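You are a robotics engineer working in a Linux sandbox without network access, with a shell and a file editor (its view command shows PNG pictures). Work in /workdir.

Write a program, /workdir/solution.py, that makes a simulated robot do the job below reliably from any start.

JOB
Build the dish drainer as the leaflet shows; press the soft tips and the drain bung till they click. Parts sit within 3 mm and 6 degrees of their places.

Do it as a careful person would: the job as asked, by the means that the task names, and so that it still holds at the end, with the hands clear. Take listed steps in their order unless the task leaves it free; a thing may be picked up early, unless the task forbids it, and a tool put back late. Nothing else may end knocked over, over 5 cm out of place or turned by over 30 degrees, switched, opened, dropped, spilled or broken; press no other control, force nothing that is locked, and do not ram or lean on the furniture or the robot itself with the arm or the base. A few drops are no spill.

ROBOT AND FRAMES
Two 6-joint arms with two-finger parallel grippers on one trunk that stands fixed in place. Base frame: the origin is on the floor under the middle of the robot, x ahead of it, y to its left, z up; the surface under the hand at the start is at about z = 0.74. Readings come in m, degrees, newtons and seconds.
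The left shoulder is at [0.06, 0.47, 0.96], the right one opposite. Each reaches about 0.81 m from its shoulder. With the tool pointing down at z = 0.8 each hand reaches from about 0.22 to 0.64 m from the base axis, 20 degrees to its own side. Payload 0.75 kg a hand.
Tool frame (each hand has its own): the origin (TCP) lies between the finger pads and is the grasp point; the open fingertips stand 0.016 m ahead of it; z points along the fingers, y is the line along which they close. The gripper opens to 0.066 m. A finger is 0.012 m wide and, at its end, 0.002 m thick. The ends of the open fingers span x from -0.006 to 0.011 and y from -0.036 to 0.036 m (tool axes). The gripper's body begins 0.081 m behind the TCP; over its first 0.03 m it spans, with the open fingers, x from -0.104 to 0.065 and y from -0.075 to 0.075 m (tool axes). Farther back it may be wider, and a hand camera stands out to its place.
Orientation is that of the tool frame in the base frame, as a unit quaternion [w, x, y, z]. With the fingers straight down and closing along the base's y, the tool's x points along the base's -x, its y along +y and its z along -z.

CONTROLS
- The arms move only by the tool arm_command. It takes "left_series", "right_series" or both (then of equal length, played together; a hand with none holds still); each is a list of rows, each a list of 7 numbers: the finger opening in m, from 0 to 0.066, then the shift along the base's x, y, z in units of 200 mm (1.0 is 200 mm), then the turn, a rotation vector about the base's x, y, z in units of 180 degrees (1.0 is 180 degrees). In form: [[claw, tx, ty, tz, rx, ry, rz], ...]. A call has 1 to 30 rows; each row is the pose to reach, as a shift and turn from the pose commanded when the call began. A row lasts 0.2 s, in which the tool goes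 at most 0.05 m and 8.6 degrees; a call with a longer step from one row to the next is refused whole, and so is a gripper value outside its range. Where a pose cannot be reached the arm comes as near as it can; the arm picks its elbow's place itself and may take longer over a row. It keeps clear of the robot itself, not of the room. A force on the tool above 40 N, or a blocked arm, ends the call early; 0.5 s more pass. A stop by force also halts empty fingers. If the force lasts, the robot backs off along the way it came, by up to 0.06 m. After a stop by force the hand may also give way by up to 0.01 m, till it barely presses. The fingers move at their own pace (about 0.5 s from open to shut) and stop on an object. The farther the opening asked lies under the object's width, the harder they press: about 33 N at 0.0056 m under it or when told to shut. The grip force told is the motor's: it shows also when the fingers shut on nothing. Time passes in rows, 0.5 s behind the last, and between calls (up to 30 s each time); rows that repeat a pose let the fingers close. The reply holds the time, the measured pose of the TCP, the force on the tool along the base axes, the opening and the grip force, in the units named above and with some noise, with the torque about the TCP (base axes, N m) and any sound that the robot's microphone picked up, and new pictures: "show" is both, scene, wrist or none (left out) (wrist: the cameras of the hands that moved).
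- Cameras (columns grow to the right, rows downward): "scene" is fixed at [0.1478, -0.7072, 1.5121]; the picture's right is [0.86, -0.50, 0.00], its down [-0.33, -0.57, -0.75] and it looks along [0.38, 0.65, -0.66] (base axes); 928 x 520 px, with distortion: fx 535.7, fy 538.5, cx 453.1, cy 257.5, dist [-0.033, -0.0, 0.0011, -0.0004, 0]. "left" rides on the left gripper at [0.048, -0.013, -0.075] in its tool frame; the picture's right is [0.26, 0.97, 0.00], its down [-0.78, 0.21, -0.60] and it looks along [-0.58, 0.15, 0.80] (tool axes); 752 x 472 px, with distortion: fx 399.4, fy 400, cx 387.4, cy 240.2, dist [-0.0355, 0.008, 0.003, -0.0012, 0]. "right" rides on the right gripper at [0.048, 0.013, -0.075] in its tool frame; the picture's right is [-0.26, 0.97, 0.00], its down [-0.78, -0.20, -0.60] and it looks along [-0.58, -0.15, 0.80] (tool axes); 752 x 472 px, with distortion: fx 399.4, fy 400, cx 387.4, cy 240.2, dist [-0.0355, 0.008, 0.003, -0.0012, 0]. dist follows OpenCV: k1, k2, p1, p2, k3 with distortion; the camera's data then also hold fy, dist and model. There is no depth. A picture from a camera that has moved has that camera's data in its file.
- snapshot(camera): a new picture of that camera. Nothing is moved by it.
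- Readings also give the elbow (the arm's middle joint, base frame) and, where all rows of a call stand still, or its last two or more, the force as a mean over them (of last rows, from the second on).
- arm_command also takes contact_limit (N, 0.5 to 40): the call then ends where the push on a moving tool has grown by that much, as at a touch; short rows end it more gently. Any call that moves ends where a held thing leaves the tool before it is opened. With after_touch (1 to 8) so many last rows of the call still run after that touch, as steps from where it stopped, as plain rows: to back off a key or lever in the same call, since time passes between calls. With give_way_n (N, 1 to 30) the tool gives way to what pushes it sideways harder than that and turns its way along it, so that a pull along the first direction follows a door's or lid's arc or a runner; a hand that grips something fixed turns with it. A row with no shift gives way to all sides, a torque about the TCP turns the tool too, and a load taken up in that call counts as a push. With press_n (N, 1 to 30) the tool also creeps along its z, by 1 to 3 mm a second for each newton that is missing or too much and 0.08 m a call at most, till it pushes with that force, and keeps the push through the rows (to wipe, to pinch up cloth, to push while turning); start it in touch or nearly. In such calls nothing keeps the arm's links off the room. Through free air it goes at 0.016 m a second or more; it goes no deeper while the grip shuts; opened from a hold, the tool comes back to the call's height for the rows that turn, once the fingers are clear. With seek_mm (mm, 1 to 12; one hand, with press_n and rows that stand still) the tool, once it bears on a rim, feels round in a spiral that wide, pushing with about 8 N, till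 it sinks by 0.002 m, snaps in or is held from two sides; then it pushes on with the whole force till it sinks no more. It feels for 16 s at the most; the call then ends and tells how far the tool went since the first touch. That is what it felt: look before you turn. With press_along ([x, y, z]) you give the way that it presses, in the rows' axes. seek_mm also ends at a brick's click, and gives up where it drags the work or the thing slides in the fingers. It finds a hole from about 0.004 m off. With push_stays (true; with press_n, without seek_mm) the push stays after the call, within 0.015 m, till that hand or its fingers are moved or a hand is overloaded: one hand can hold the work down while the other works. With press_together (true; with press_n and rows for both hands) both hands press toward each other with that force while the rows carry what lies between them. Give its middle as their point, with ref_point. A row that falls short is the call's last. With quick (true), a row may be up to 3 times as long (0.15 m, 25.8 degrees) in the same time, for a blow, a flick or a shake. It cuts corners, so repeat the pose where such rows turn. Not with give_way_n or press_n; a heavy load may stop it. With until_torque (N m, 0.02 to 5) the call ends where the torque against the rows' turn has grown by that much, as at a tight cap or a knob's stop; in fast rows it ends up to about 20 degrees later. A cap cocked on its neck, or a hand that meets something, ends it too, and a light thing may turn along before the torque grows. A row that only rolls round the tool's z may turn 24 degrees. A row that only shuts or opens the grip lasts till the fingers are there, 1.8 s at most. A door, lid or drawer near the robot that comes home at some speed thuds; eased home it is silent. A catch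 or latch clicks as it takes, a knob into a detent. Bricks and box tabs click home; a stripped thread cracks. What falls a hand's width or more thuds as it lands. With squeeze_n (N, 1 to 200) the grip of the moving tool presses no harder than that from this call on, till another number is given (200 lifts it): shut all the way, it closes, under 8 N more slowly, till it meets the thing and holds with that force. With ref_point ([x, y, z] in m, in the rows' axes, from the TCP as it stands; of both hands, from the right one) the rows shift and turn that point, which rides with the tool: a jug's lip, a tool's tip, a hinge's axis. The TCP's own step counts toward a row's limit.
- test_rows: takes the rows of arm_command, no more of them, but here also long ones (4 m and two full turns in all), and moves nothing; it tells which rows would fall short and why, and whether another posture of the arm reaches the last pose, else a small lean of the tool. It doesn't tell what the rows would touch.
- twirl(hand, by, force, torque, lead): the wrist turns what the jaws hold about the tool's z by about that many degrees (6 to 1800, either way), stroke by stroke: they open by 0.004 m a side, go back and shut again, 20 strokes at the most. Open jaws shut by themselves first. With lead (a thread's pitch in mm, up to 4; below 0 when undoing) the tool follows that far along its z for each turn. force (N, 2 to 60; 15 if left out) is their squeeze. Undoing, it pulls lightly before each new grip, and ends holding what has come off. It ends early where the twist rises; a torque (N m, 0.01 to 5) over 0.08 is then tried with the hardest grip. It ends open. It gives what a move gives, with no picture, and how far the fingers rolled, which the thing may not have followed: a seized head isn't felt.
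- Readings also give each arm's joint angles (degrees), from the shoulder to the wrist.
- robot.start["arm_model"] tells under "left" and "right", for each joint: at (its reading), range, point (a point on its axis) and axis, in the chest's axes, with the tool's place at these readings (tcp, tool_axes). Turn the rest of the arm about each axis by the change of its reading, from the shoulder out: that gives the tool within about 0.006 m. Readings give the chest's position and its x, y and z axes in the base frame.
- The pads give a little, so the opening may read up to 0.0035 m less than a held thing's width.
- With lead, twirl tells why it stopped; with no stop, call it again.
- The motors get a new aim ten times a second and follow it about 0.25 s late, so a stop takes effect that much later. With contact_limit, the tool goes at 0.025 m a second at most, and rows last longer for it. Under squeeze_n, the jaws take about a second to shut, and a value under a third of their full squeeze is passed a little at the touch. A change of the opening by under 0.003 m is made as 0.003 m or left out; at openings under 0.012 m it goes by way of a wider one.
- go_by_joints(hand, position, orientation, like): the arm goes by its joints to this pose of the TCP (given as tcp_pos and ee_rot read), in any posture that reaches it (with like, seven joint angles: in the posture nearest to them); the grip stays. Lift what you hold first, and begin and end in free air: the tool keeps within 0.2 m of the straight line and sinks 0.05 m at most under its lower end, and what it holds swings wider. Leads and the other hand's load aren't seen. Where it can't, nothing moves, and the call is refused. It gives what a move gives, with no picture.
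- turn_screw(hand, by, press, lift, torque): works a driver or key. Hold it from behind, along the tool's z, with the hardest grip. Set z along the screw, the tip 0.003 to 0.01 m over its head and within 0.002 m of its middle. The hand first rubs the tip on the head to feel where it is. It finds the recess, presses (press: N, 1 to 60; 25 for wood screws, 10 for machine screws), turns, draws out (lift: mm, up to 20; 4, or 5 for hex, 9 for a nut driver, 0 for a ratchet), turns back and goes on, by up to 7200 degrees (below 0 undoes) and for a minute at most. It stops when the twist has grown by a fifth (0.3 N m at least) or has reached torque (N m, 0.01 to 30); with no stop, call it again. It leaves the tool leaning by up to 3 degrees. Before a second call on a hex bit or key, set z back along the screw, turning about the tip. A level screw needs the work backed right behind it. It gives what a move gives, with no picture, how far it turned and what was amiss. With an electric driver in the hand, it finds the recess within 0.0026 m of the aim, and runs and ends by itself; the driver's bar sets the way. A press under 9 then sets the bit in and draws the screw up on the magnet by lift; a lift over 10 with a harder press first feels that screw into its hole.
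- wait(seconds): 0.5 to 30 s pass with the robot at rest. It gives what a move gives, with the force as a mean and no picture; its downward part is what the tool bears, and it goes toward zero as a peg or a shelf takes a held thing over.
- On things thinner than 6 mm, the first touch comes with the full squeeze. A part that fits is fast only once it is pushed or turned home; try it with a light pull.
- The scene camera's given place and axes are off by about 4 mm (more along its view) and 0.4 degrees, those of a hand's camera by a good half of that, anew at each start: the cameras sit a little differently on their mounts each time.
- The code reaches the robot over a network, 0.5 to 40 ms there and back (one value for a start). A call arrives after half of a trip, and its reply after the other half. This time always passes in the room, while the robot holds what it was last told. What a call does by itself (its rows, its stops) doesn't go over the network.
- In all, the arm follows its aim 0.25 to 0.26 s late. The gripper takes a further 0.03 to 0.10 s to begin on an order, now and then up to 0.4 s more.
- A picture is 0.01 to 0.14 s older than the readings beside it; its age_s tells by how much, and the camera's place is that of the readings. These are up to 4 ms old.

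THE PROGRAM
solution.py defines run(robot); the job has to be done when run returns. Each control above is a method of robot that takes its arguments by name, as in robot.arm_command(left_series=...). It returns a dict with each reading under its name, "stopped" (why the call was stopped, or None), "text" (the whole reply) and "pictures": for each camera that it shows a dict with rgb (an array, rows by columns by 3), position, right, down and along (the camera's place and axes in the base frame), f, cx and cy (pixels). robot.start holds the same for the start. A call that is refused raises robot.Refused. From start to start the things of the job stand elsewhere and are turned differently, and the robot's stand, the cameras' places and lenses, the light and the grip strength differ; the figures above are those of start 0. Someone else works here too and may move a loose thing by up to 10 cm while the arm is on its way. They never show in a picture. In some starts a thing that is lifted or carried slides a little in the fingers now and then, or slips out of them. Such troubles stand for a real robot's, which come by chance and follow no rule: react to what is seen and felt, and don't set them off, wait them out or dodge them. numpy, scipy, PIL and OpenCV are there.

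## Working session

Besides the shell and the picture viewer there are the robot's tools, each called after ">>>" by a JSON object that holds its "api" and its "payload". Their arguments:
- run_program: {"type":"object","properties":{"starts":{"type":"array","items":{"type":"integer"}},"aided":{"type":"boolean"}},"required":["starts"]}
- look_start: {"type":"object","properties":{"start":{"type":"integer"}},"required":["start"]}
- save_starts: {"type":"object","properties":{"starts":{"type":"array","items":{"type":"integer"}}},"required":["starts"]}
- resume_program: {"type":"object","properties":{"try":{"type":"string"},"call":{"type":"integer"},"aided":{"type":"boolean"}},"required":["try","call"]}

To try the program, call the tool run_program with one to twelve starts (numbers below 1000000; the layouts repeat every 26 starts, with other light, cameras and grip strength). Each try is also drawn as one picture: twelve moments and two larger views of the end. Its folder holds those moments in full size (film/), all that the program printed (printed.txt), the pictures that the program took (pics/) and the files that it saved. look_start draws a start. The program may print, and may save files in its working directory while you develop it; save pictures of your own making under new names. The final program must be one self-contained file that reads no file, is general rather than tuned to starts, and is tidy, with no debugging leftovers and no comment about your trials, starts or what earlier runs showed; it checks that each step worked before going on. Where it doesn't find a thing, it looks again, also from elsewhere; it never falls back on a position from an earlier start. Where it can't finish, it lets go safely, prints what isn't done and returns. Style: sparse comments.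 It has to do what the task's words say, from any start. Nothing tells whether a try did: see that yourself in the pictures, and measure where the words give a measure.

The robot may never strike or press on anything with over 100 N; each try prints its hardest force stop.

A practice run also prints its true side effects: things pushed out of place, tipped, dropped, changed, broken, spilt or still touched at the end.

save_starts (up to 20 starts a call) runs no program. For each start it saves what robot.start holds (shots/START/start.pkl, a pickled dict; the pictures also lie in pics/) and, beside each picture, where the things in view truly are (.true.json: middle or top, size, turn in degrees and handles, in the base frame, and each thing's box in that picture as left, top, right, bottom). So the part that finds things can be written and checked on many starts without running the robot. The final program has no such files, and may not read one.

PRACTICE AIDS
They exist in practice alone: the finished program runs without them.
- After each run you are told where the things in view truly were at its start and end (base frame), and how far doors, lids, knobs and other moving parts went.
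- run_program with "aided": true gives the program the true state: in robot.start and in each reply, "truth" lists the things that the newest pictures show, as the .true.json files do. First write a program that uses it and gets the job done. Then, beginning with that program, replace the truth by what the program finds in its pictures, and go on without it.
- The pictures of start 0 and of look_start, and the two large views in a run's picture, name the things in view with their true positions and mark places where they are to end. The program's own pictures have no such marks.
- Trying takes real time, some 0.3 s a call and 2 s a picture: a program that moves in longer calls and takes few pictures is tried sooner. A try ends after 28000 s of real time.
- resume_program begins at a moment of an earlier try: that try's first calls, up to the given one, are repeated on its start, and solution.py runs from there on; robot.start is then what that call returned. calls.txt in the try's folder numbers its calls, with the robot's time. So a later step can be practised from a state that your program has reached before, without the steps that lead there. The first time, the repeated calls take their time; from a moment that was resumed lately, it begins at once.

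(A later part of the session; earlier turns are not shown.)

```bash
cd /workdir; cat src/h_look.py; cat src/x_dev.py src/z_drop.py
```

```text
# ---------------------------------------------------------------- looking

def tinted(pic, shape, P):
    """Whether the picture shows the part's colour at these points."""
    kind, least = shape.tint
    layer = pic.layer(kind)
    return pic.sample(layer, pic.project(P)[None])[0] > np.median(layer[::8, ::8]) + least


def hints(pics, shape, count):
    """Places where the pictures show the part's colour and nothing known, the likeliest first."""
    cell = min(shape.core / 2, .005)
    xs, ys = np.arange(1.5 * shape.size - .345, .3, cell), np.arange(shape.size - .6, .6 - shape.size, cell)
    P = np.c_[tuple(grid(xs, ys, [0]))]
    P[:, 2] = ground(P) + 1.6 * shape.core
    votes, looks = np.zeros(len(P)), np.full(len(P), .4)
    for pic in pics:
        bare = np.nonzero(pic.open_at(pic.project(P), np.where(pic.local(P)[:, 2] > .05, 8, 0)))[0]
        for piece in np.array_split(bare, len(bare) // 30000 + 1) if len(bare) else []:
            votes[piece] += tinted(pic, shape, P[piece])
        looks[bare] += 1
    score = cv2.GaussianBlur((votes / looks).reshape(len(xs), -1), (0, 0), .6 * shape.core / cell).ravel()
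    out = []
    while len(out) < count and score.max() > .2:
        out.append(P[score.argmax()])
        score[norm(P - out[-1], axis=1) < shape.size + shape.core] = 0
    return out


def nearest_pictures(pics, place, count):
    return sorted((pic for pic in pics if pic.shows(place + np.outer([0, .01], EZ), 8).any()), key=lambda pic: norm(pic.eye - place))[:count]


def examine(pics, shape, place, radius):
    """Fits of the part as it may rest near this place, the best first."""
    step = max(.002, radius / 8)
    turning = np.clip(2.2 * step / shape.size, 10 * DEG, 30 * DEG)
    prior = spread([.01, .01, .002], np.array([7, 7, 20]) * DEG)
    fits = []
    for rest in shape.rests:
        starts = search(pics, shape, pose(place) @ shape.yaws(rest, turning), disc(radius, step), 3)
        fits += [Fit(pics, shape.edges, T, prior) for T in starts]
        if shape.core > .01 and max(fit.share for fit in fits) < .7 and rest is shape.rests[0]:
            tipped = np.concatenate([pose(place, turn(o * a * DEG)) @ shape.yaws(rest, 15 * DEG) for o in SIDES for a in (10, 20)])
            fits += [Fit(pics, shape.edges, T, spread(.01, 7 * DEG)) for T in search(pics, shape, tipped, disc(radius, step), 5)]
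        if shape.core > .01 and max(fit.share for fit in fits) > .7:
            break
    return sorted(fits, key=lambda fit: fit.missed - fit.support)


def refit(pics, shape, T, prior, shifts, turns=(np.zeros(3),), pivot=None, enough=.72):
    """Fits a part that should be at T; where that fits badly, these shifts and turns are searched as well."""
    fit = Fit(pics, shape.edges, T, prior)
    if fit.share < enough:
        pivot = moved(T, shape.middle) if pivot is None else pivot
        poses = [pose(pivot, turn(v)) @ pose(-pivot) @ T for v in turns]
        for start in search(pics, shape, poses, shifts, 3, False):
            other = Fit(pics, shape.edges, start, prior)
            if other.support - other.missed > fit.support - fit.missed + .15 * (fit.support + fit.missed):
                fit = other
    return fit


class Scout:
    """Moves the arms about, takes pictures and keeps track of where things are."""

    def __init__(self, robot):
        self.robot, self.pictures = robot, []
        self.arms = left, right = Arm(robot, 'left'), Arm(robot, 'right')
        left.partner, right.partner = right, left
        scene = Picture(robot.start['pictures']['scene'])
        self.kit = find_kit(scene)
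        if self.kit is None:
            self.settle_in(pose((.5, 0, TABLE)))
            scene = Picture(robot.snapshot(camera='scene')['pictures']['scene'])
            self.kit = find_kit(scene)
        if self.kit is None:
            raise Trouble('the tray is not to be seen')
        self.settle_in(self.kit)

    def settle_in(self, kit):
        self.room = Room(self.arms, kit, np.array(self.robot.start['pictures']['scene']['position']))
        for arm in self.arms:
            arm.place(kit)
            arm.fit_fingers(Picture(self.robot.start['pictures'][arm.name]))
        self.stand_aside()

    def stand_aside(self):
        for arm in self.arms:
            if norm(arm.q - arm.aside) > .1:
                self.travel(arm, arm.aside)

    def travel(self, arm, q, berth=.012, asking=2, **options):
        """Goes to the joint angles q. The other arm is asked to make way, and may ask this one in its turn."""
        room, other = self.room, arm.partner
        if not arm.synced:
            arm.sync()
        opening = arm.width if arm.held else arm.opening
        ask = (asking == 1 if other.held else asking > 0) and norm(other.q - other.park) > .2
        blocked = ask and room.clearance(arm, q[None], opening)[0] < min(.014, room.clearance(arm, q[None], opening, other=NOBODY)[0])
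        path, pace = None if blocked else room.path(arm, q, opening, berth=berth), 1.
        if path is None and ask:
            self.travel(other, other.park, asking=asking - 1)
            path = room.path(arm, q, opening, berth=berth)
        if path is None:
            path = room.path(arm, q, opening, scatter=25, berth=berth)
        if path is None:
            path, pace = room.path(arm, q, opening, .005, 25, berth=0), .5
        if path is None:
            raise Trouble(f'the {arm.name} arm finds no free way')
        note('  travel', arm.name, len(path), pace, q / DEG)  #D
        return arm.follow(path, pace, **options)

    def keep(self, pic):
        pic.hands = {arm: arm.hand() for arm in self.arms}
        for old in self.pictures[:-2]:
            old.layers.clear()
        self.pictures = self.pictures[-13:] + [pic]
        record(self, pic)  #D
        return pic

    def overview(self):
        """A picture of the fixed camera, placed by the tray."""
        self.stand_aside()
        pic = Picture(self.robot.snapshot(camera='scene')['pictures']['scene']).seen_from(self.kit)
        pic.cover(np.concatenate([arm.solids() for arm in self.arms]))
        pic.hide(self.room.things())
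        pic.T = fit_camera(pic, kit_edges(pic.eye), spread(.004, .3 * DEG), (6, 4, 3, 2)).T
        return self.keep(pic)

    def look(self, arm, q=None, opening=None):
        """Takes a picture with this arm's camera, at the joint angles q if given, and learns from it where the camera is."""
        if q is None:
            reply = arm.send([arm.aim], show='wrist') if opening in (None, arm.opening) else arm.open(opening, show='wrist')
        elif arm.held or arm.opening == WIDE:
            reply = self.travel(arm, q, show='wrist')
        else:
            self.travel(arm, q)
            reply = arm.open(WIDE, show='wrist')
        other = arm.partner
        other.read(reply)
        pic = Picture(reply['pictures'][arm.name])
        if len(arm.sightings) < 5 and arm.width > .06:
            arm.fit_fingers(pic)
        pic.T, J = arm.camera(arm.q)
        pic.cover(np.concatenate([arm.solids()[:4], other.solids(), [self.room.leaflet]]))
        pic.hide(self.room.things())
        cov = 2 * J @ arm.cov @ J.T + np.linalg.inv(spread(.0004, .07 * DEG))
        E, prior = kit_edges(pic.eye), np.linalg.inv(cov)
        doubt = pic.f[0] * np.sqrt(np.trace(cov[3:, 3:]) / 3 + np.trace(cov[:3, :3]) / 3 / .25 ** 2)
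        starts = [None]
        if doubt > 2.5:
            rolls = np.arange(-4, 5) * 1.5 * DEG if doubt > 10 else [0.]
            starts += [pic.T @ pose(R=turn([d[1] / 430, -d[0] / 430, 0]) @ rot_z(-roll))
                       for d, roll in search_picture(pic, E[pic.shows(E[:, :3])], int(min(66, 3.5 * doubt + 6)), rolls, 3)]
        fit = max((fit_camera(pic, E, prior, (7, 5, 3, 2) if doubt > 2.5 else (5, 3, 2), T) for T in starts), key=lambda fit: fit.support)
        note('  look', arm.name, 'doubt %.1f share %.2f support %.0f' % (doubt, fit.share, fit.support), offset(fit.T, pic.T) * UNITS)  #D
        if fit.share > .45 and fit.support > (20 if doubt < 5 else 60):
            arm.sightings.append((arm.q, fit.T, fit.info))
            arm.calibrate()
            pic.T = arm.camera(arm.q)[0]
        return self.keep(pic)

    def viewpoint(self, arm, P, distance, pitch, unlike=(), without=(), other=None):
        """Joint angles from which the camera sees the points P well, from about this far and this steeply, and
        not along the directions in unlike."""
        room, middle = self.room, P.mean(0)
        other = arm.partner.solids() if other is None else other
        bearing, steep, far = grid(np.arange(0, 360, 15) * DEG, np.array([15, 27, 40, 55, 70, 85]) * DEG, (1, 1.25, 1.6, 2.1))
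        rays = np.c_[np.cos(steep) * np.cos(bearing), np.cos(steep) * np.sin(bearing), -np.sin(steep)]
        eyes = middle - rays * (distance * far)[:, None]
        R = axes(rays, np.cross(EZ, rays))[:, None] @ rot_z(np.arange(0, 360, 20) * DEG) @ rot_x(-.2)
        Q = arm.solve(pose(eyes[:, None], R) @ inverse(arm.mount))
        cost = np.where(leeway(Q) > 3 * DEG, np.abs(strain(Q)) + .15 * norm(Q - arm.q, axis=2), np.inf)
        own = 1.5 * np.log(far) + np.abs(steep - pitch * DEG) + sum(1.7 * np.abs(rays @ unit(way)) ** 2.5 for way in unlike)
        usable = np.nonzero(cost.min(1) < np.inf)[0]
        B, screens = np.vstack([room.fixed, room.things(*without)]), np.concatenate([other, [room.leaflet]])
        for point in P:
            D, sight = B[:, :3] - point, eyes[usable] - point
            near = norm(D, axis=1) > B[:, 3] + .001
            along = unit(sight) @ D[near].T
            behind = ((along > 0) & (along * along > (D[near] ** 2).sum(1) - B[near, 3] ** 2)).any(1)
            own[usable] += 4 / len(P) * (behind | (struck(screens, point, sight, .001) < 1))
        cost += own[:, None]
        order = np.argsort(cost, None)[:min(900, (cost < np.inf).sum())]
        for piece in np.array_split(Q.reshape(-1, 6)[order], 15):
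            clear = room.clearance(arm, piece, arm.width if arm.held else WIDE, other=other) > .016 if len(piece) else []
            if any(clear):
                return piece[np.argmax(clear)]
        return None

    def calibrate(self, arm):
        """Views of the tray from several sides show the arm's errors."""
        for bearing, tilt, roll in ((-45, 0, 0), (-10, 15, 40), (-80, 20, -50), (-50, 35, 70), (-45, 20, 0), (-20, 10, -30), (-60, 10, 20)):
            R = rot_z(bearing * arm.side * DEG) @ rot_y(np.pi - tilt * DEG) @ rot_z(roll * arm.side * DEG)
            sights = arm.mount[:3, 3] + np.outer(np.arange(.36 if not arm.sightings else .28, .46, .02), arm.mount[:3, :3] @ unit([0, -.15, 1]))
            Q = arm.solve(pose(EZ * FLOOR - sights @ R.T, R))
            Q = Q[leeway(Q) > 0]
            Q = Q[self.room.clearance(arm, Q, WIDE, other=NOBODY) > .015] if len(Q) else Q
            if len(arm.sightings) < 4 and len(Q):
                self.look(arm, Q[0])
        if len(arm.sightings) < 3:
            raise Trouble(f'the {arm.name} camera cannot make out the tray')

    def sweep(self, arm, places, pitch=75, unlike=()):
        """Pictures from high up of these places."""
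        pics = []
        for x, y in places:
            q = self.viewpoint(arm, np.array([[x, y, .02]]), .34, pitch, unlike, other=NOBODY)
            if q is not None:
                pics.append(self.look(arm, q))
        return pics

    def screen(self, pics, *without):
        B = np.vstack([self.room.fixed, self.room.things(*without)])
        for pic in pics:
            pic.hide(B)
        return pics

    def spot(self, part, pics):
        """Looks for a part in these pictures: where it was before, then by its colour or else round about."""
        shape, found = part.shape, []
        self.screen(pics, part)
        for T in part.former:
            seen = nearest_pictures(pics, moved(T, shape.middle), 3)
            fit = Fit(seen, shape.edges, T, spread(.006, 8 * DEG))
            found += [fit] if fit.share > .6 and fit.support > 300 * shape.size else []
        near = [moved(T, shape.middle) + d for T in part.former[:1] for d in sorted(disc(.101, .05), key=norm)]
        for place in [] if found else hints(pics, shape, 5) if shape.tint else near:
            seen = nearest_pictures(pics, place, 3)
            fits = examine(seen, shape, place, max(.7 * shape.size, .008)) if seen else []
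            fit = fits[0] if fits else None
            note('  spot', shape.name, place * 1e3, len(seen), fit and (moved(fit.T, shape.middle) * 1e3, fit.T[:3, 2], '%.2f %.0f' % (fit.share, fit.support)))  #D
            if fit and fit.share > .4 and fit.support > 300 * shape.size * (.4 if len(seen) < 2 else 1):
                found.append(fit)
                if fit.share > .6:
                    break
        if found:
            fit = max(found, key=lambda fit: fit.share)
            part.T, part.info, part.sure = fit.T, softened(np.linalg.inv(fit.cov), spread(.002, 5 * DEG)), False
        note('found', shape.name, None if part.T is None else (part.middle * 1e3, part.T[:3, 2]))  #D
        return bool(found)

    def find(self, part, start=0):
        """Searches for a lost part in ever wider rounds, with the hands high up."""
        near = moved(part.former[0], part.shape.middle) if part.former else np.zeros(3)
        for arm in self.arms:
            if norm(arm.q - arm.park) > .1:
                self.travel(arm, arm.park)
        pics, self.room.wary = [], True
        try:
            for stage in range(start, 3):
                arm = self.watcher(near)
                if stage == 0:
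                    pics += self.sweep(arm, [near[:2]], 85)
                    pics += self.sweep(arm, [near[:2]], 50, [pic.eye - near for pic in pics])
                else:
                    pics = pics[-4:] + [self.overview()]
                    for arm in [arm] if stage == 1 else [arm for arm in self.arms if not arm.held]:
                        places = near[:2] + SIDES[:, :2] * .1 if stage == 1 else np.c_[tuple(grid((-.24, .12), (.05, .27, .5)))] * [1, arm.side]
                        pics += self.sweep(arm, places, 60)
                        self.travel(arm, arm.park)
                if self.spot(part, pics):
                    return True
            return False
        finally:
            self.room.wary = False

    def absent(self, part, pic):
        """Whether this picture shows that the part is not where it should be."""
        if norm(part.middle - pic.eye) > .4 or not pic.open_at(pic.project(part.middle), np.array(.016), 15):
            return False
        fit = refit(self.screen([pic], part), part.shape, part.T, spread(.003, 6 * DEG), disc(.006, .002), enough=.25)
        if fit.share < .4 and fit.missed > 3: note('  absent?', part.shape.name, '%.2f %.1f' % (fit.share, fit.missed))  #D
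        return fit.share < .25 and fit.missed > 300 * part.shape.size + 2

    def watcher(self, place):
        """The free arm that is nearest to a place."""
        return min((arm for arm in self.arms if not arm.held), key=lambda arm: norm(arm.base[:2, 3] - place[:2]))

    def inspect(self, part):
        """Close views from different sides, till it is clear how the part lies."""
        shape, arm, pics = part.shape, self.watcher(part.middle), []
        for _ in range(4):
            P = moved(part.T, shape.solid[::len(shape.solid) // 6 + 1, :3])
            q = self.viewpoint(arm, P, .14 + 1.3 * shape.size, 55, [pic.eye - part.middle for pic in pics], [part], NOBODY)
            if q is None:
                break
            pics.append(self.look(arm, q))
            if len(pics) < 2:
                continue
            fits = examine(self.screen(pics, part), shape, part.middle, .008 + .1 * shape.size)
            fits.insert(0, Fit(pics, shape.edges, part.T, spread(.01, 10 * DEG)))
            fit = max(fits, key=lambda fit: fit.support - fit.missed)
            rival = max([f.share for f in fits if angle(f.T[:3, 2], fit.T[:3, 2]) > .6], default=0)
            ribs = shape.ribs(pics, fit.T) if shape.name == 'teal cup' else 1
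            note('  inspect', shape.name, moved(fit.T, shape.middle) * 1e3, fit.T[:3, 2], 'share %.2f rival %.2f' % (fit.share, rival), ribs)  #D
            part.T, part.info = fit.T @ pose(R=rot_z(np.pi / 2 * (ribs < 0))), softened(np.linalg.inv(fit.cov), spread(.0006, .7 * DEG))
            part.sure = fit.share > .45 and not self.absent(part, pics[-1])
            if not part.sure:
                break
            if fit.share > rival + .1 and abs(ribs) > .3:
                break
        return part.sure

    def confirm(self, part, pics):
        """Refines a part's pose by these pictures; False if they show that it is not there."""
        part.info = softened(part.info, spread(.0007, 1 * DEG))
        if part.seat:
            part.seat.steady(part)
        fit = refit(self.screen(pics, part), part.shape, part.T, part.info, disc(.002 if part.seat else .008, .0015))
        note('  confirm', part.shape.name, 'share %.2f support %.0f' % (fit.share, fit.support), offset(fit.T, part.T) * UNITS)  #D
        if fit.share > .45:
            part.T, part.info = fit.T, softened(fit.info + part.info, spread(.0003, .3 * DEG))
        return fit.share > .45 or fit.missed < 6

    def measure(self, arm, pics):
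        """The fit of the part in this hand, in the hand's frame."""
        shape = arm.held.shape.squeezed(arm.grip[1, :3], arm.width)
        own = [pic.seen_from(pic.hands[arm]) for pic in self.screen(pics, arm.held)]
        for far, step, turning in ((.014, .002, np.arange(-40, 41, 5)), (.03, .003, np.arange(-180, 180, 8))):
            fit = refit(own, shape, arm.grip, arm.grip_info, disc(far, step)[:, [0, 2, 1]], np.outer(turning * DEG, EY), EZ * .008)
            if fit.share > .45 or len(pics) < 2:
                break
        note('  measure', shape.name, len(pics), 'share %.2f support %.0f' % (fit.share, fit.support), offset(fit.T, arm.grip) * UNITS, np.sqrt(np.diag(fit.cov))[:3] * 1e3)  #D
        return fit


import pickle, time, traceback, os
cv2.setNumThreads(1)
np.set_printoptions(precision=2, suppress=True, linewidth=220, legacy='1.25')
LOG = open('log.txt', 'w')
DUMP = open('dump.pkl', 'wb')
CALLS = open('replies.pkl', 'wb')
class Rec:
    n, t = 0, 0.
    def __init__(self, robot):
        self.robot, self.start, self.Refused = robot, robot.start, robot.Refused
        self.save('start', {}, robot.start)
    def save(self, name, kw, r):
        r = dict(r); r['pictures'] = {k: {a: b for a, b in v.items() if a != 'rgb'} for k, v in r.get('pictures', {}).items()}
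        pickle.dump((name, kw, r), CALLS); CALLS.flush()
    def __getattr__(self, name):
        def call(**kw):
            r = getattr(self.robot, name)(**kw)
            Rec.n += 1; Rec.t = r.get('time', Rec.t); Rec.last = r
            self.save(name, kw, r)
            if r['stopped'] or r.get('heard'): note('!!', (r['stopped'] or '')[:90], r.get('heard'))
            return r
        return call
def note(*words):
    print('%d %.0f|' % (Rec.n, Rec.t), *words, file=LOG, flush=True)
def record(job, pic):
    name = [k for k in Rec.last['pictures']][0]
    pickle.dump(dict(n=Rec.n, name=name, T=pic.T, data={a: b for a, b in Rec.last['pictures'][name].items() if a != 'rgb'}, hands={a.name: a.hand() for a in job.arms},
                     solids={a.name: a.solids() for a in job.arms}, leaflet=job.room.leaflet, parts=[(p.shape.name, p.T) for p in job.room.parts],
                     held={a.name: job.room.parts.index(a.held) for a in job.arms if a.held}), DUMP); DUMP.flush()
def START(): return int(os.getcwd().split('start')[-1].split('_')[0])
TRACE = open('trace.pkl', 'wb')
STATES = open('states.pkl', 'wb')
def trace(*things): pickle.dump((Rec.n,) + things, TRACE); TRACE.flush()
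def state(job):
    parts = job.room.parts
    pickle.dump(dict(n=Rec.n, kit=job.kit, leaflet=job.room.leaflet, parts=[(p.shape.name, p.T, p.seat and p.seat.name) for p in parts],
                     arms=[dict({k: getattr(a, k) for k in 'base zero mount q width opening grip grip_width'.split()}, held=a.held and parts.index(a.held)) for a in job.arms]), STATES); STATES.flush()


# practice only: lets parts fall, to exercise the recovery
DICE = np.random.default_rng(START())
KINDS = {'bung': 1, 'peg': 4, 'tip': 4, 'hoop': 6, 'white cup': 1, 'teal cup': 1, 'divider': 1}
DROP = {k: [int(DICE.integers(n)), int(DICE.integers(4, 24))] for k, n in KINDS.items()}
for k in DICE.permutation(list(KINDS))[:int(os.environ.get('KEEP', 3))]: DROP.pop(k)
note('DROPS', DROP)
SEEN = {k: [] for k in KINDS}
_send = Arm.send
def send(self, aims, **options):
    part = self.held
    if part and len(aims) > 3 and np.abs(np.array(aims[-1]) - self.aim).max() > 1.2 * DEG and not self.partner.held:
        name = part.shape.name
        if part not in SEEN[name]: SEEN[name].append(part)
        if name in DROP and SEEN[name].index(part) == DROP[name][0]:
            k = DROP[name][1]
            if k < len(aims):
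                DROP.pop(name)
                _send(self, aims[:max(k, 1)])
                note('DROP', name, part.middle * 1e3)
                self.opening = min(self.grip_width + .01, WIDE)
                _send(self, aims[max(k, 1) - 1:k + 2])
                _send(self, [self.aim] * 2)
                self.opening = 0
                return dict(_send(self, [self.aim] * 4), stopped='injected')
            DROP[name][1] -= len(aims)
    return _send(self, aims, **options)
Arm.send = send
```

```bash
cd /workdir; cat src/g_plan.py; cat sm.py; cat rg.sh
```

```text
# ---------------------------------------------------------------- choosing grasps

LEAD, SHORT, LIFT, CHANGE, STRETCH = .045, .03, .042, 2., -1.1 * DEG
NOBODY = np.zeros((0, 8, 3))


class Seat:
    """Where one of the parts goes, how deep it goes in, by how many degrees it can lean there and whether it clicks.
    With a base, the place rides on the part in that seat."""

    def __init__(self, name, parts, place, depth, lean, clicks=False, base=None):
        self.name, self.parts, self.place, self.depth, self.clicks, self.base = name, parts, place, depth, clicks, base
        self.info = spread([.0012, .0012, .0006], np.array([lean, lean, 4]) * DEG)

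    @property
    def part(self):
        return next((part for part in self.parts if part.seat is self), None)

    @property
    def T(self):
        return (self.base.part.T if self.base.part else self.base.T) @ pose(self.place) if self.base else pose(self.place)

    def home(self, part):
        return min(self.T @ part.shape.spins, key=lambda T: norm(T - part.T))

    def steady(self, part):
        """Draws what is known of the part's pose toward what the seat allows."""
        part.info = part.info + self.info
        part.T = nudged(part.T, np.linalg.solve(part.info, self.info @ offset(self.home(part), part.T)))


def strain(Q):
    return 4 * DEG / (leeway(Q) + 2 * DEG) + (13 * DEG / Q[..., 4]) ** 3 + .06 * (np.abs(Q[..., 3]) + np.abs(Q[..., 5]))


class Plan:
    """Ways to get a part into a seat, by setting it down or passing it on where one grasp will not do."""

    def __init__(self, room, part, seat=None):
        self.room, self.part, self.seat, self.shape, self.lays = room, part, seat, part.shape, None
        self.ahead = seat and {arm: self.table(arm, seat.T[None], seat.depth + .02)[0][0] for arm in room.arms}

    def rate(self, arm, H, widths, lift, lead=LEAD, without=(), held=False, approach=backed, bend=.5 * DEG):
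        """The cost of handling the part with the hand at the poses H. A grasp that is yet to be made needs some room to spare."""
        widths, cost = np.broadcast_to(widths, H.shape[:-2]), np.full(H.shape[:-2], np.inf)
        spare, bend = (-.001, -DEG) if held else (.0012, bend)
        tips = H[..., 2, 3] + .015 * H[..., 2, 2] - (widths + PLAY) / 2 * np.abs(H[..., 2, 1])
        at = np.nonzero((H[..., 2, 2] < .3) & (tips > ground(H[..., :3, 3]) - .002))
        Q = arm.solve(np.stack([H[at], approach(H[at], lead), raised(H[at], lift)]))
        good = (leeway(Q) > bend).all(0) & (np.abs(Q[1:] - Q[0]) < .7).all((0, 2))
        for width in np.unique(widths[at][good]):
            own, least = np.nonzero(good & (widths[at] == width))[0], .03
            for stage, more in zip(Q, (0, .001, .001)):
                if len(own):
                    least = np.minimum(least, self.room.clearance(arm, stage[own], min(width + PLAY, WIDE), [self.part, *without], False, NOBODY) - more)
                    own, least = own[least > spare], least[least > spare]
            cost[tuple(a[own] for a in at)] = .003 / (np.maximum(least, 0) + .001) - 2000 * np.minimum(least, 0) + strain(Q[:, own]).max(0)
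        return cost

    def table(self, arm, poses, lift, held=False):
        """For each pose of the part and each grasp, or the one that it is held with: the cost of handling it there, and the best spin."""
        shape = self.shape
        grasps, widths, costs = (inverse(arm.grip)[None], np.array([arm.grip_width]), 0) if held else (shape.grasps, shape.widths, shape.costs)
        cost = self.rate(arm, poses[:, None, None] @ (shape.spins[None] @ grasps[:, None]), widths[:, None], lift, held=held)
        return cost.min(2) + costs, cost.argmin(2)

    def free_spots(self):
        x, y = grid(np.arange(-.25, -.13, .015), np.arange(-.4, .4, .02))
        B = np.vstack([self.room.fixed, self.room.things(self.part)])
        room = np.minimum(cKDTree(B[:, :2]).query(np.c_[x, y])[0], BOARD_LOW[0] - x + .015) - self.shape.size
        middle = np.mean([arm.base[1, 3] for arm in self.room.arms])
        best = {np.argmin(np.abs(y - middle - side) + np.abs(x + .19) + 6 * np.maximum(.06 - room, 0)) for side in (0, -.17, .17)}
        return np.c_[x, y, 0 * x][[i for i in best if room[i] > .02]]

    def widen(self):
        """Allows for one more change of grasp."""
        shape, arms = self.shape, self.room.arms
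        if shape.lays:
            if self.lays is None:
                turned = np.concatenate([shape.yaws(rest, 20 * DEG) for rest in shape.rests[:shape.lays]])
                self.lays = shape.set_down((pose(self.free_spots())[:, None] @ turned).reshape(-1, 4, 4))
                self.at_lays = {arm: self.table(arm, self.lays, LIFT)[0] for arm in arms}
            self.from_lays = np.min([(self.at_lays[arm] + self.ahead[arm]).min(1) for arm in arms], 0) + CHANGE + .3 * (self.lays[:, 2, 2] < .9)
            further = {arm: (self.at_lays[arm] + self.from_lays[:, None]).min(0, initial=np.inf) for arm in arms}
        else:
            P = shape.grasps[:, :3, 3] + shape.grasps[:, :3, 2] * .008
            apart = norm(P[:, None] - P[None], axis=2)
            crowding = np.where(apart > .029, .03 / np.maximum(apart, .01), np.inf)
            further = {arm: (crowding + self.ahead[arm.partner]).min(1) + CHANGE for arm in arms}
        self.before, self.ahead = self.ahead, {arm: np.minimum(self.ahead[arm], further[arm]) for arm in arms}

    def pick(self):
        """The arm, grasp and width with which to take the part, or None."""
        shape, arms = self.shape, self.room.arms
        tables = [self.table(arm, self.part.T[None], LIFT) for arm in arms]
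        here, spins = np.array([t[0][0] for t in tables]), np.array([t[1][0] for t in tables])
        total = here + [self.ahead[arm] for arm in arms]
        for changes in range(2):
            if total.min() < 4.5 + 3.5 * changes:
                break
            self.widen()
            hoped = here + [self.ahead[arm] for arm in arms]
            if shape.lays:
                total = hoped
            for a, k in zip(*np.unravel_index(hoped.argsort(None)[:14], hoped.shape)):
                if hoped[a, k] < total.min():
                    total[a, k] = min(total[a, k], here[a, k] + self.passing(arms[a], inverse(shape.grasps[k]), shape.widths[k])[0] - .5)
        a, k = np.unravel_index(total.argmin(), total.shape)
        self.cost = total[a, k]
        return (arms[a], shape.spins[spins[a, k]] @ shape.grasps[k], shape.widths[k]) if total[a, k] < np.inf else None

    def pinching(self, arm, count=150000):
        """Hand poses, drawn at random, in which this arm can pinch the part; their widths and what speaks against each."""
        shape, T, dice = self.shape, self.part.T, self.room.dice
        away = self.part.middle - arm.base[:3, 3]
        bearing, tilt = np.arctan2(away[1], away[0]) + dice.normal(0, 35 * DEG, count), dice.uniform(5, 80, count) * DEG
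        pointing = np.c_[np.sin(tilt) * np.cos(bearing), np.sin(tilt) * np.sin(bearing), -np.cos(tilt)]
        level = unit(np.cross(EZ, pointing)) * dice.choice([1, -1], (count, 1))
        best = dice.choice(shape.flats, count) @ T[:3, :3].T if len(shape.flats) else level
        slant = 1 if len(shape.flats) else 2
        R = axes(pointing, best) @ rot_z(dice.normal(0, 7 * DEG * slant, count))
        skew, reach, k = angle(R[..., 1], best) / slant, dice.integers(4, size=count), dice.integers(len(shape.pinches), size=count)
        depth, up = np.array([(.0095, 0), (.013, 0), (.013, .003), (.015, .003)])[reach].T
        H = pose(moved(T, shape.pinches)[k] + np.outer(up, EZ) - R[..., 0] * .003 - R[..., 2] * depth[:, None], R)
        kept = np.nonzero(skew < 18 * DEG)[0]
        kept = kept[leeway(arm.solve(H[kept])) > STRETCH][:8000]
        widths = np.minimum(np.ceil(np.ptp(R[kept, :, 1] @ T[:3, :3] @ shape.hull.T, axis=1) / .004 - .2) * .004, .052)
        return H[kept], widths, 20 * widths + (6 * skew + .5 * reach ** 1.5 + .5 * k / len(shape.pinches))[kept]

    def fetch(self, without=()):
        """A makeshift grasp with which to move the part to a free spot: the arm, grasp, width and the part's new pose, or None."""
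        shape, T, options = self.shape, self.part.T, []
        self.cost = np.inf
        for arm in (arm for arm in self.room.arms if not arm.held and len(shape.pinches)):
            H, widths, cost = self.pinching(arm)
            cost += self.rate(arm, H, widths, LIFT, SHORT, without, approach=shape.approach, bend=STRETCH)
            options += [(cost[i], arm, H[i], widths[i]) for i in np.nonzero(cost < np.inf)[0]]
        spots, ways = self.free_spots(), np.array([0, .01, .02, .04])
        for cost, arm, H, width in sorted(options, key=lambda option: option[0])[:400]:
            if shape.fits(inverse(T) @ np.concatenate([backed(H, ways), shape.approach(H, ways)]), min(width + PLAY, WIDE), .0015):
                place = self.place_for(arm, inverse(T) @ H, width, spots)
                if place is not None:
                    self.cost = cost
                    return arm, inverse(T) @ H, width, place
        return None

    def place_for(self, arm, grasp, width, spots, rests=None):
        """A pose at one of the spots in which this grasp can set the part down, or None. Without rests it stays tilted as it is."""
        rests = [pose(-self.part.middle) @ self.part.T] if rests is None else rests
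        turned = (pose(R=rot_z(np.arange(0, 360, 15) * DEG))[:, None] @ rests).reshape(-1, 4, 4)
        poses = self.shape.set_down((pose(spots)[:, None] @ turned).reshape(-1, 4, 4))
        for height in (0, .004, .012) if arm.held else (0,):
            cost = self.rate(arm, raised(poses, height) @ grasp, width, LIFT, SHORT, held=bool(arm.held))
            if (cost < np.inf).any():
                return raised(poses[cost.argmin()], height)
        return None

    def onward(self, arm):
        """What to do with the part in this hand: ('seat', pose), ('lay', pose), ('pass', how) or None."""
        cost, spin = self.table(arm, self.seat.T[None], self.seat.depth + .02, True)
        best = cost[0, 0], ('seat', self.seat.T @ self.shape.spins[spin[0, 0]])
        for changes in range(2):
            if best[0] < 3.5 + 3.5 * changes:
                break
            self.widen()
            if self.shape.lays and not len(self.lays):
                break
            if self.shape.lays:
                cost, spin = self.table(arm, self.lays, LIFT, True)
                i = (cost[:, 0] + self.from_lays).argmin()
                other = cost[i, 0] + self.from_lays[i], ('lay', self.lays[i] @ self.shape.spins[spin[i, 0]])
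            else:
                other = self.passing(arm, arm.grip, arm.grip_width)
            best = min(best, other, key=lambda option: option[0])
        self.cost = best[0]
        return best[1] if best[0] < np.inf else None

    def passing(self, giver, grip, width, after=None):
        """Cost of a handover, with the giver's joint angles and the taker's grasp and width. after: what each grasp costs the taker later."""
        room, shape, taker = self.room, self.shape, giver.partner
        after = self.before[taker] if after is None else after
        k, s = grid(np.nonzero((after < np.inf) & (shape.widths == shape.widths[0]))[0], np.arange(0, len(shape.spins), 1 + len(shape.spins) // 20))
        G = shape.spins[s] @ shape.grasps[k]
        meeting = grip @ G
        (giving, given), (taking, taken) = gripper(width + PLAY), gripper(shape.widths[0] + PLAY)
        clear = np.minimum(gap(giving, moved(meeting, taken)).min(1), gap(taking, moved(inverse(meeting), given)).min(1))
        cost = after[k] + CHANGE + np.where(clear > .005, .01 / np.maximum(clear, .001), np.inf)
        middle = np.mean([arm.base[:3, 3] for arm in room.arms], 0)
        bearing, tilt, roll = grid(np.arange(-120, 121, 20) * DEG, np.arange(0, 106, 15) * DEG, np.arange(0, 360, 20) * DEG)
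        places = middle + np.c_[tuple(grid((.32, .42), (-.08, 0, .08), (.03,)))]
        H = pose(places[:, None], rot_z(bearing) @ rot_y(np.pi - tilt) @ rot_z(roll)).reshape(-1, 4, 4)
        H = H[(leeway(giver.solve(np.stack([H, backed(H, LEAD)]))) > 4 * DEG).all(0)]
        own, options = giver.solve(H), []
        for i in np.argsort(cost)[:min(16, (cost < np.inf).sum())]:
            Q = taker.solve(np.stack([H @ meeting[i], backed(H @ meeting[i], LEAD + .01)]))
            total = np.where((leeway(Q) > 4 * DEG).all(0), cost[i] + np.abs(strain(Q)).max(0) + strain(own), np.inf)
            options += [(total[j], i, own[j], Q[:, j]) for j in np.argsort(total)[:3] if total[j] < np.inf]
        for total, i, q, Q in sorted(options, key=lambda option: option[0])[:20]:
            if room.clearance(giver, q[None], width + PLAY, other=NOBODY)[0] > .02 and \
                    room.clearance(taker, Q, shape.widths[0] + PLAY, [self.part], other=giver.solids(q, width), berth=0).min() > .005:
                return total, ('pass', (q, G[i], shape.widths[0]))
        return np.inf, None
import sys,re,glob,collections,numpy as np
np.set_printoptions(precision=1,suppress=True,linewidth=200)
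num=lambda s:[float(x) for x in re.findall(r'-?\d+\.?\d*',s)]
C=collections.defaultdict(list)
for d in sorted(glob.glob('runs/%s*'%sys.argv[1]),key=lambda d:int(d.split('start')[1].split('_')[0])):
    out=[];prev=''
    for l in open(d+'/log.txt'):
        h,_,t=l.partition('|'); t=t.strip(); w=t.split(' ')[0]
        if w=='=====': kind=next(k for k in('bung','tip','peg','hoop','white','teal','div') if k in t); out.append(kind[0].upper() if kind!='teal' else 'C')
        elif not out: continue
        elif w=='sink' and prev!='sink' and prev!='!!': out[-1]+='s'
        elif w=='lay': out[-1]+='_'
        elif w=='FETCH': out[-1]+='f'
        elif w=='NEXT' and 'pass' in t: out[-1]+='>'
        elif w=='DROP': out[-1]+='V'
        elif w=='TROUBLE': out[-1]+='!'
        elif w=='found': out[-1]+='?'
        elif w=='!!' and 'snap' not in t: out[-1]+='#'
        elif w=='END': out.append(h.split()[1]+'s '+t[4:].split('cpu')[0])
        if w=='check' and 'share' in t:
            k=next(k for k in('bung','tip','peg','hoop','white','teal','div') if k in t); C['check '+k].append(num(t.split('share')[1])[:8])
        if w=='bottomed': C['bottomed '+kind].append(num(t))
        if w=='sink' : last=num(t)[2]; 
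        if prev=='sink' and w not in('sink','!!'): C['last '+kind].append([last])
        if w=='grasp': C['grasp '+t.split()[1]].append(num(t)[:4])
        prev=w
    print(d[9:].ljust(9),re.sub(r'!{6,}','!*',' '.join(out)))
if len(sys.argv)>2:
    for k in sorted(C):
        a=np.array(C[k]); print(k,len(a),'med',np.median(a,0),'min',a.min(0),'max',a.max(0))
#!/bin/bash
# rg.sh run from to [drop]
awk -v a=$2 -v b=$3 '$1>=a && $1<=b' /workdir/runs/$1/log.txt | grep -vE "${4:-travel|  look|settle}" | sed -E 's/  +/ /g; s/\[ /[/g' | cut -c1-${W:-170}
```

```bash
cd /workdir; ls runs | sed 's/_start/ /' | awk '{a[$1]=a[$1]" "$2} END{for(k in a) print k a[k]}' | sort; for r in 019 020 021 022 023; do echo "== $r"; python3 sm.py $r 2>/dev/null; done; grep -l "slipped\|left the tool\|leaves" runs/0{0,1}*/log.txt runs/02{0,1,2,3}*/log.txt 2>/dev/null
```

```text
002 1
004 0
005 0 1
006 0 18 3
007 1
008 1 2
009 0
010 0
011 0
012 0 1 15 22 7 8
013 112 14 18 20 34 36 60 78 9
014 112 34 52 60
015 0
016 0
017 0
018 0 1 10 2 3 8
019 8
020 108 109 110 111 113 115 116 117 118 119 120 121
021 122 123 124 125 126 127 128 129
022 108 122 125 128 137 142 149 153
023 208 209 210 211 212 213 214 215 216 217 218 219
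024 300 301 302 303 304 305 306 307
025 401 402
old0 
old18 
old3 
== 019
== 020
start108  B?! B! B! B! B! B! B! Ps Ps P>s Ps Ts Ts T#_s Ts Hs Hs Hs Hs Hs Hs Ws Cs D>s Bs 1273s [] 
start109  Bf__s Ps Ps P>s Ps Ts Ts T! T?_s Ts Hs Hs Hs Hs Hs Hs Ws Cs D>s 1246s [] 
start110  B_s P>s Ps P>>s Ps T?_s Ts T_s Ts Hs Hs Hs Hs Hs Hs Ws C_s Ds 1296s [] 
start111  B_s Ps Ps P>s Ps Ts T_! T?s T_s Ts Hs Hs Hs Hs Hs Hs Ws Cf_s D>s 1341s [] 
start113  Bf_s Ps Ps P>s Ps T_s T_s T_s Ts Hs Hs Hs Hs Hs Hs Ws Cs D>s 1266s [] 
start115  B_s Ps Ps P>s Ps T_#s Ts T_s Tss Hs Hs Hs Hs Hs Hs W#! W?f_! W?_s C_s D>s 1662s [] 
start116  Bs Ps Ps P>s Ps Ts Ts T_s Ts Hs Hs Hs Hs Hs Hs Ws C_s D>s 1196s [] 
start117  Bs Ps Ps P>s Ps Ts Ts T_s Ts Hs Hs Hs Hs Hs Hs Ws Cs D>s 1170s [] 
start118  Bf_>ss P>s Ps P>s Ps T_s Ts T_s Ts Hs Hs Hs Hs Hs Hs Wf_s C_s D>>s 1441s [] 
start119  Bsf_ Ps Ps P>s Ps Ts T! T?s T_s Ts Hs Hs Hs Hs Hs Hs Ws Cs D>s 1255s [] 
start120  B_s Ps Ps P>s Ps Ts T_s T_! T?s T_s Hs Hs Hs Hs Hs Hs Ws C_s D>s 1379s [] 
start121  Bf__s Ps Ps P>s Ps Ts Ts T_s Ts Hs Hs Hs Hs Hs Hs Ws Cs D>>s 1309s [] 
== 021
start122  Bf_s! P>s P>s P>s Ps T_s T_s T_s Ts Hs Hs Hs Hs Hs Hs Ws C! C! C! C! C! C! C! C! C! C! C! C! C! 1317s ['the teal cup', 'the divider'] 
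start123  Bf__s Ps Ps P>s Ps T_s Ts T_s Ts Hs Hs Hs Hs Hs Hs Ws Cs D>>s 1313s [] 
start124  Bf_>ss Ps Ps P>s Ps Ts Ts T_s Ts Hs Hs Hs Hs Hs Hs Wss Cs D>s 1402s [] 
start125  B?! B! B! B! B! B! B! Ps Ps P>>s Ps Ts Ts T! T! T! T! T_s T! T! T! T! T! T! T! Hs Hs Hs Hs Hs Hs Ws C_s D>s B! B! B! B! T! T! T! T! B! B! T! T! 1358s ['the drain bung', 'the tip on peg 4'] 
start126  B_s Ps Ps P>s Ps T_s Ts T_s T_s Hs Hs Hs Hs Hs Hs Wf_s Cs D>s 1346s [] 
start127  Bf__sf_ P>s Ps P>s Ps Ts Ts T_s Ts Hs Hs Hs Hs Hs Hs Ws C_ss D>s 1488s [] 
start128  Bf_s P! P! Ps Ps P>s Ps Ts T! T?s T_s Ts Hs Hs Hs Hs Hs Hs Ws Cs D>ss 1287s [] 
start129  Bf_s Ps Ps P! P?>s Ps Ts Ts T_s Ts Hs Hs Hs Hs Hs Hs Ws Cf_s D>s 1329s [] 
== 022
start108  B_s Ps Ps P>s Ps Ts Ts T_s Ts Hs Hs Hs Hs Hs Hs Ws Cs D>s 1257s [] 
start122  Bf_s Pf_>s P>s P>s Ps T_s T_s T_s Ts Hs Hs Hs Hs Hs Hs Ws Cs D>s 1469s [] 
start125  Bf_s Pf_s Ps P>s Ps Ts Ts Ts Ts Hs Hs Hs Hs Hs Hs Ws C_s D>s 1296s [] 
start128  Bf_s Ps Ps P>s Ps Ts Ts T_s Ts Hs Hs Hs Hs Hs Hs Ws Cs D>s 1257s [] 
start137  B_s Ps Ps P>s Ps Ts Ts T_s T_s Hs Hs Hs Hs Hs Hs Ws Cf_s D>s 1305s [] 
start142  Bs Ps Ps P>s Ps Ts Ts T_s Ts Hs Hs Hs Hs Hs Hs Ws C_s D>s 1252s [] 
start149  Bf_s Ps Ps P>s Ps T_s Ts T_s Ts Hs Hs Hs Hs Hs Hs Ws Cs D>s 1298s [] 
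start153  Bf__s Pf_>s Ps P>s Ps Ts Ts T_s Ts Hs Hs Hs Hs Hs Hs Ws C_s Ds 1319s [] 
== 023
start208  Bf__s P>>s Ps P>s Ps T_! T?s Ts T_s Ts Hs Hs Hs Hs Hs Hs Ws Cs D>s 1408s [] 
start209  B_s Ps Ps P>s Ps T_s Ts T_s Ts Hs Hs Hs Hs Hs Hs Ws Cf_s D>s 1370s [] 
start210  B_s Ps Ps P>s Ps T_s Ts T_s Ts Hs Hs Hs Hs Hs Hs Wss Cs D>s 1281s [] 
start211  B_s Ps Ps P>s Ps Ts Ts T_s Ts Hs Hs Hs Hs Hs Hs Ws C_s D>s 1297s [] 
start212  B?_s Ps Ps P>s Ps Ts Ts T_s Ts Hs Hs Hs Hs Hs Hs Ws Cs D>s 1292s [] 
start213  Bf__s Ps Ps P>s Ps Ts Ts T_s Ts Hs Hs Hss Hs Hs Hs Ws Cs D>s 1228s [] 
start214  B_s P>s Ps P>s Ps T_s Ts T_s Ts Hs Hs Hs Hs Hs Hs Ws C_s Ds 1300s [] 
start215  B_s Ps Ps P>s Ps Ts Ts T_s Ts Hs Hs Hs Hs Hs Hs Ws Cf_s D>s 1336s [] 
start216  Bs Pss Pss P>s Ps Ts Ts T_s Ts Hs Hs Hss Hss Hs Hs Ws Cs D>s 1249s [] 
start217  Bf_s Ps Ps P>s Ps T_s Ts T_! T?s Ts Hs Hs Hs Hs Hs Hs Ws Cs D>s 1374s [] 
start218  B_s Ps Ps P>s Ps Ts Ts T_s Ts Hs Hs Hs Hs Hs Hs Ws Cs D>s 1237s [] 
start219  B_s Ps Ps P>s Ps T_s T_s T_s Ts Hs Hs Hs Hs Hs Hs W#! W?s C_?s D>>>>>>>>>>s 1448s [] 
runs/020_start115/log.txt
runs/023_start219/log.txt
```

```bash
cd /workdir; cat dev.py rs.py ed.py; python3 sm.py 024; du -sh runs; df -h . | tail -1
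```

```text
import os
os.environ['OMP_NUM_THREADS']=os.environ['OPENBLAS_NUM_THREADS']='1'
import pickle,glob,json,sys,time
def load(*fs,g=None):
    for f in fs: exec(compile(open(f).read(),f,'exec'),g if g is not None else globals())
load(*sorted(glob.glob('/workdir/src/[a-w]_*.py')))
cv2.setNumThreads(1)
np.set_printoptions(precision=2,suppress=True,linewidth=190)
def bgr(pic,gain=1.3,sc=1): return cv2.resize(cv2.convertScaleAbs(pic.rgb[:,:,::-1],alpha=gain),None,fx=sc,fy=sc,interpolation=cv2.INTER_CUBIC)
def draw(pic,E,im=None,gain=1.3,sc=1,col=None):
    if im is None: im=bgr(pic,gain,sc)
    if len(E)==0: return im
    uv,n,w=in_picture(pic,E); f,_,g,_=match(pic,E,3)
    for a,b,k in zip(uv,f,g):
        c=col or ((0,255,0) if k>0 and norm(a-b)<1.2 else (0,0,255))
        cv2.circle(im,tuple(np.round(((a+.5)*sc-.5)*16).astype(int)),10,c,-1,cv2.LINE_AA,4)
    return im
def crop(im,pic,P,r,sc=1):
    u,v=np.round((pic.project(P)+.5)*sc).astype(int); r=int(r*sc); u=int(np.clip(u,0,im.shape[1])); v=int(np.clip(v,0,im.shape[0]))
    return np.pad(im,((r,r),(r,r),(0,0)))[v:v+2*r,u:u+2*r].copy()
def sheet(ims,cols,name='v/a.png',sc=1):
    ims=[cv2.resize(i,None,fx=sc,fy=sc,interpolation=cv2.INTER_AREA) if sc!=1 else i for i in ims]
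    H=max(i.shape[0] for i in ims);W=max(i.shape[1] for i in ims)
    ims=[np.pad(i,((0,H-i.shape[0]),(0,W-i.shape[1]),(0,0))) for i in ims]
    while len(ims)%cols: ims.append(ims[0]*0)
    cv2.imwrite('/workdir/'+name,np.vstack([np.hstack(ims[i:i+cols]) for i in range(0,len(ims),cols)]))
def label(im,t,s=.5): im=np.ascontiguousarray(im); cv2.putText(im,str(t),(3,14),0,s,(0,0,255),1,cv2.LINE_AA); return im
def start(s): return pickle.load(open(f'/workdir/shots/{s}/start.pkl','rb'))
def kit_true(s): s%=26; return pose([.528+.05*(s in(14,18)),.003+.05*(s in(6,18,23)),.74])
def pics(run):
    out=[]
    for d in pickle.load(open(f'/workdir/runs/{run}/pics.pkl','rb')):
        p=Picture(d['data']); p.T=d['T']; p.__dict__.update({k:v for k,v in d.items() if k not in('data','w')}); p.widths=d['w']; out.append(p)
    return out
def stream(f):
    with open(f,'rb') as h:
        while True:
            try: yield pickle.load(h)
            except Exception: return
def dump(run,only=None):
    """pictures of a run by call number"""
    run=run if '/' in run else '/workdir/runs/'+run; out={}
    files=sorted((f for f in glob.glob(run+'/pics/*.png') if not os.path.basename(f).startswith('000')),key=lambda f:int(os.path.basename(f).split('_')[0])); k=0
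    for d in stream(run+'/dump.pkl'):
        j=k
        while j<len(files) and not(files[j].endswith(d['name']+'.png') and np.allclose(json.load(open(files[j][:-3]+'json'))['position'],d['data']['position'],atol=2e-4)): j+=1
        if j==len(files): print('no picture',d['n'],d['name']); continue
        f=[files[j]]; k=j+1
        if only is not None and d['n'] not in only: continue
        p=Picture(dict(d['data'],rgb=cv2.imread(f[0])[:,:,::-1].copy())); p.T=d['T']; p.__dict__.update({k:v for k,v in d.items() if k not in('data',)})
        S=d['solids']
        p.cover(np.concatenate([S['left'][:4] if d['name']=='left' else S['left'],S['right'][:4] if d['name']=='right' else S['right'],[d['leaflet']] if d['name']!='scene' or d['leaflet'][:,2].max()>.281 else S['left'][:1]]))
        out[d['n']]=p
    return out
SH=dict(tip=Tip(),bung=Bung(),peg=Peg(),hoop=Hoop(),teal=Cup(True),white=Cup(False),div=Divider())
BYNAME={s.name:s for s in SH.values()}
def overlay(V,shape,T,r=50,sc=3,gain=1.4,size=None):
    c=moved(T,shape.middle); out=[]
    for p in V:
        rr=size and shape.size*1.25*p.f[0]/p.local(c)[2]; s=size/2/rr if size else sc
        out.append(crop(draw(p,seen_edges(p,shape.edges,T),gain=gain,sc=s),p,c,rr or r,s))
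    return out
def near(V,shape,T,n=4):
    c=moved(T,shape.middle); W=[p for p in V if p.shows(moved(T,shape.hull)).mean()>.85]
    return sorted(W,key=lambda p:norm(p.eye-c))[:n]
def things(s):
    out=json.load(open(glob.glob(f'/workdir/shots/{s%26}/pics/*scene*.true.json')[0]))['things']; K=inverse(kit_true(s))
    for t in out: t['c']=moved(K,t['centre'])
    return out
from dev import *
def restore(run,k=-1,n=None):
    S=list(stream(f'runs/{run}/states.pkl')); st=S[k] if n is None else [s for s in S if s['n']==n][0]
    class Rb: pass
    rb=Rb(); rb.start=next(stream(f'runs/{run}/replies.pkl'))[2]; A=[Arm(rb,h) for h in('left','right')]
    R=Room(A,st['kit'],np.array(rb.start['pictures']['scene']['position'])); R.wary=False; R.leaflet=st['leaflet']
    R.parts=[Part(BYNAME[n],T) for n,T,s in st['parts']]
    for p,(n,T,s) in zip(R.parts,st['parts']): p.seat=s
    for a,d in zip(A,st['arms']): a.__dict__.update(d); a.held=None if d['held'] is None else R.parts[d['held']]
    return R
if __name__=='__main__':
    R=restore('014_start112'); d=R.parts[10]; teal=R.parts[11]
    cs=Seat('c',[teal],CUP_SEATS['teal'],.011,1); teal.seat=cs
    pl=Plan(R,d,Seat('d',[d],EZ*.003,.082,1,base=cs))
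    print([(a.name,(v<np.inf).sum(),v.min()) for a,v in pl.ahead.items()])
    print([(a.name,(pl.table(a,d.T[None],LIFT)[0]<np.inf).sum()) for a in R.arms])
    print(pl.pick(),pl.cost)
def sub(f,a,b):
    f='/workdir/src/'+f if '/' not in f else f
    s=open(f).read(); assert s.count(a)==1,(f,a,s.count(a)); open(f,'w').write(s.replace(a,b))
def cut(f,a,b,new):
    f='/workdir/src/'+f if '/' not in f else f
    s=open(f).read(); assert s.count(a)==1,(f,a,s.count(a)); i=s.index(a); j=s.index(b,i+1) if b else len(s); open(f,'w').write(s[:i]+new+s[j:])
start300  BfV! B?f_s P>s Ps P>s Ps T_s Ts T! T?V#! T?f_s Ts Hs Hs Hs Hs Hs Hs Ws CV! C?s D>V#! D?! D! D! D! D! D! D! D! D! D! D! D! 1581s ['the divider'] 
start301  Bs Pf_s Ps P>s Ps TV! T?s Ts T_s Ts Hs Hs HV! H?s Hs Hs Hs WV! W?s C_s D>V#! D?>s 1572s [] 
start302  BV! B?s Ps Ps P>s PV#! P?s Ts T_s T_s T_s Hs Hs Hs Hs Hs Hs WV! W?s CV#! C?_s D>s 1463s [] 
start303  BfV! B?f__s PV#! P?! P! P! Ps P! P! P! P! Ps P! P! P! P! P>s P! P! P! P! P! P! P! Ts Ts T_s Hs Hs Hs Hs HV! H?s Hs Ws CV! C?_s D>s P! P! P! P! P! P! 1554s ['peg 4', 'the tip on peg 4'] 
start304  BfV! B?f__s Pf_>s P>s P>V#! P?>s Ps T_s T_s T_s Ts Hs Hs HV! H?s Hs Hs Hs Ws Cs DV! D>>s! D>>! C>ss D>>s 1930s [] 
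start305  BfV! B?V! Bf! Bf#! Bf#! Bf#! Bf#! Psssss>ssssss! Pssssss! Pssssss! Pssssss! Pssssss! Pssssss! Pssssss! Pssssss! Pssssss! Pssssss! Pssssss! Pssssss! Pssssss! Pssssss! Pssssss! Pssssss! Pssssss! Pssssss! Pssssss! Pssssss! Pssssss! Pssssss! P>>ssssss! Pss#! Ps T?s H! H??! H???! H???! H! H??! H??! H???! H???! H???! H?#! H! H! H! H???! H?! H! H! H! H! H! H! H! H! H! H! H! H! H! H! H! H! H! H! H! H! H! H! H! H! H! H! W?_ssssss! Wss_#! Wssss_ssss_sssss_ssssss! W_ssssss! Wssssss! Wssssss! Wssssss! C_ssssss! Cssssss! Cssss! C_ssssss! Cssssss! Cssssss! Cssssss!_ Bf! B?f__s#s_s#_sss#_! Bs#ss_#! B?_ss#s_s_s_s#_! P?! P! P! P! P! P! P! P! P! P! P! P! P! P! P! P! H! H! H! H! H! H! H! H! H! H! H! H! H! H! H! H! H! H! H! H! H! H! H! H! Wssssss! Wssssss! Wss_ssssss! W_ssssss! C_ssssss! Cssssss! Cssssss! C_ssssss!_ Bssssss! Bssssss! P_! P! P! P! P! P! P! P! H! H! H! H! H! H! H! H! H! H! H! H! Wssssss! Wssssss! C_ssssss! Cssssss!_ 9718s ['the drain bung', 'peg 2', 'peg 3', 'peg 1', 'peg 4', 'the tip on peg 2', 'the tip on peg 3', 'the tip on peg 1', 'the tip on peg 4', 'hoop 6', 'hoop 5', 'hoop 4', 'hoop 3', 'hoop 2', 'hoop 1', 'the white cup', 'the teal cup', 'the divider'] 
start306  BV#! BfV! B?_s PV! P?s Ps P>s Ps Ts Ts T_s Ts Hs Hs Hss H! H??! H?! H! H! H?>#! H>#! H>#! H! H! H! H??! H! H! H! H! H! H! H! H! H! WV#! W?f_ssssss! Wssssss! W_ssssss! Wssssss! Wssssss! Wssssss! C#! C#! C#! C#! C#! C#! C#!#! B_?##! B?#_#! B#! B_#! P??! P???! P???! P???! P????! P????! P???! P???! P?????! P???! P???! P???! P???! P???! P???! P????! H?! H! H! H! H! H! H! H! H! H! H! H! H! H! H! H! H! H! H! H! H! H! H! H! Wssssss! Wssssss! Wssssss! W_ssssss! C_ssssss! C#! Cssssss! C_ssssss!_ Bssssss! Bssssss! P#! P_#???! P???! P????! P??! P???! P???! P??#! H! H! H! H! H! H! H! H! H! H! H! H! W#! W???!??#!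 C#! C#!#!#! 6227s ['the drain bung', 'peg 2', 'peg 3', 'peg 1', 'peg 4', 'the tip on peg 2', 'the tip on peg 3', 'the tip on peg 1', 'the tip on peg 4', 'hoop 6', 'hoop 5', 'hoop 4', 'hoop 3', 'hoop 2', 'hoop 1', 'the white cup', 'the teal cup', 'the divider'] 
start307  BfV#! B?f_s Pf_s Ps P>V! P??>s Ps Ts Ts Ts Ts Hs Hs Hs Hs Hs H! H??! H?! H! H! H! H! WV! W??! W! W! W! W! W! C!s D!V! D>>>_! D! D! D! D! D! H!! H! H! H! W! W! W! W! D!! D! D! D! H!! H! W! W! D!! D! 1614s ['hoop 1', 'the white cup', 'the divider'] 
7.2G	runs
/dev/vda        252G  8.7G   73G  11% /
```

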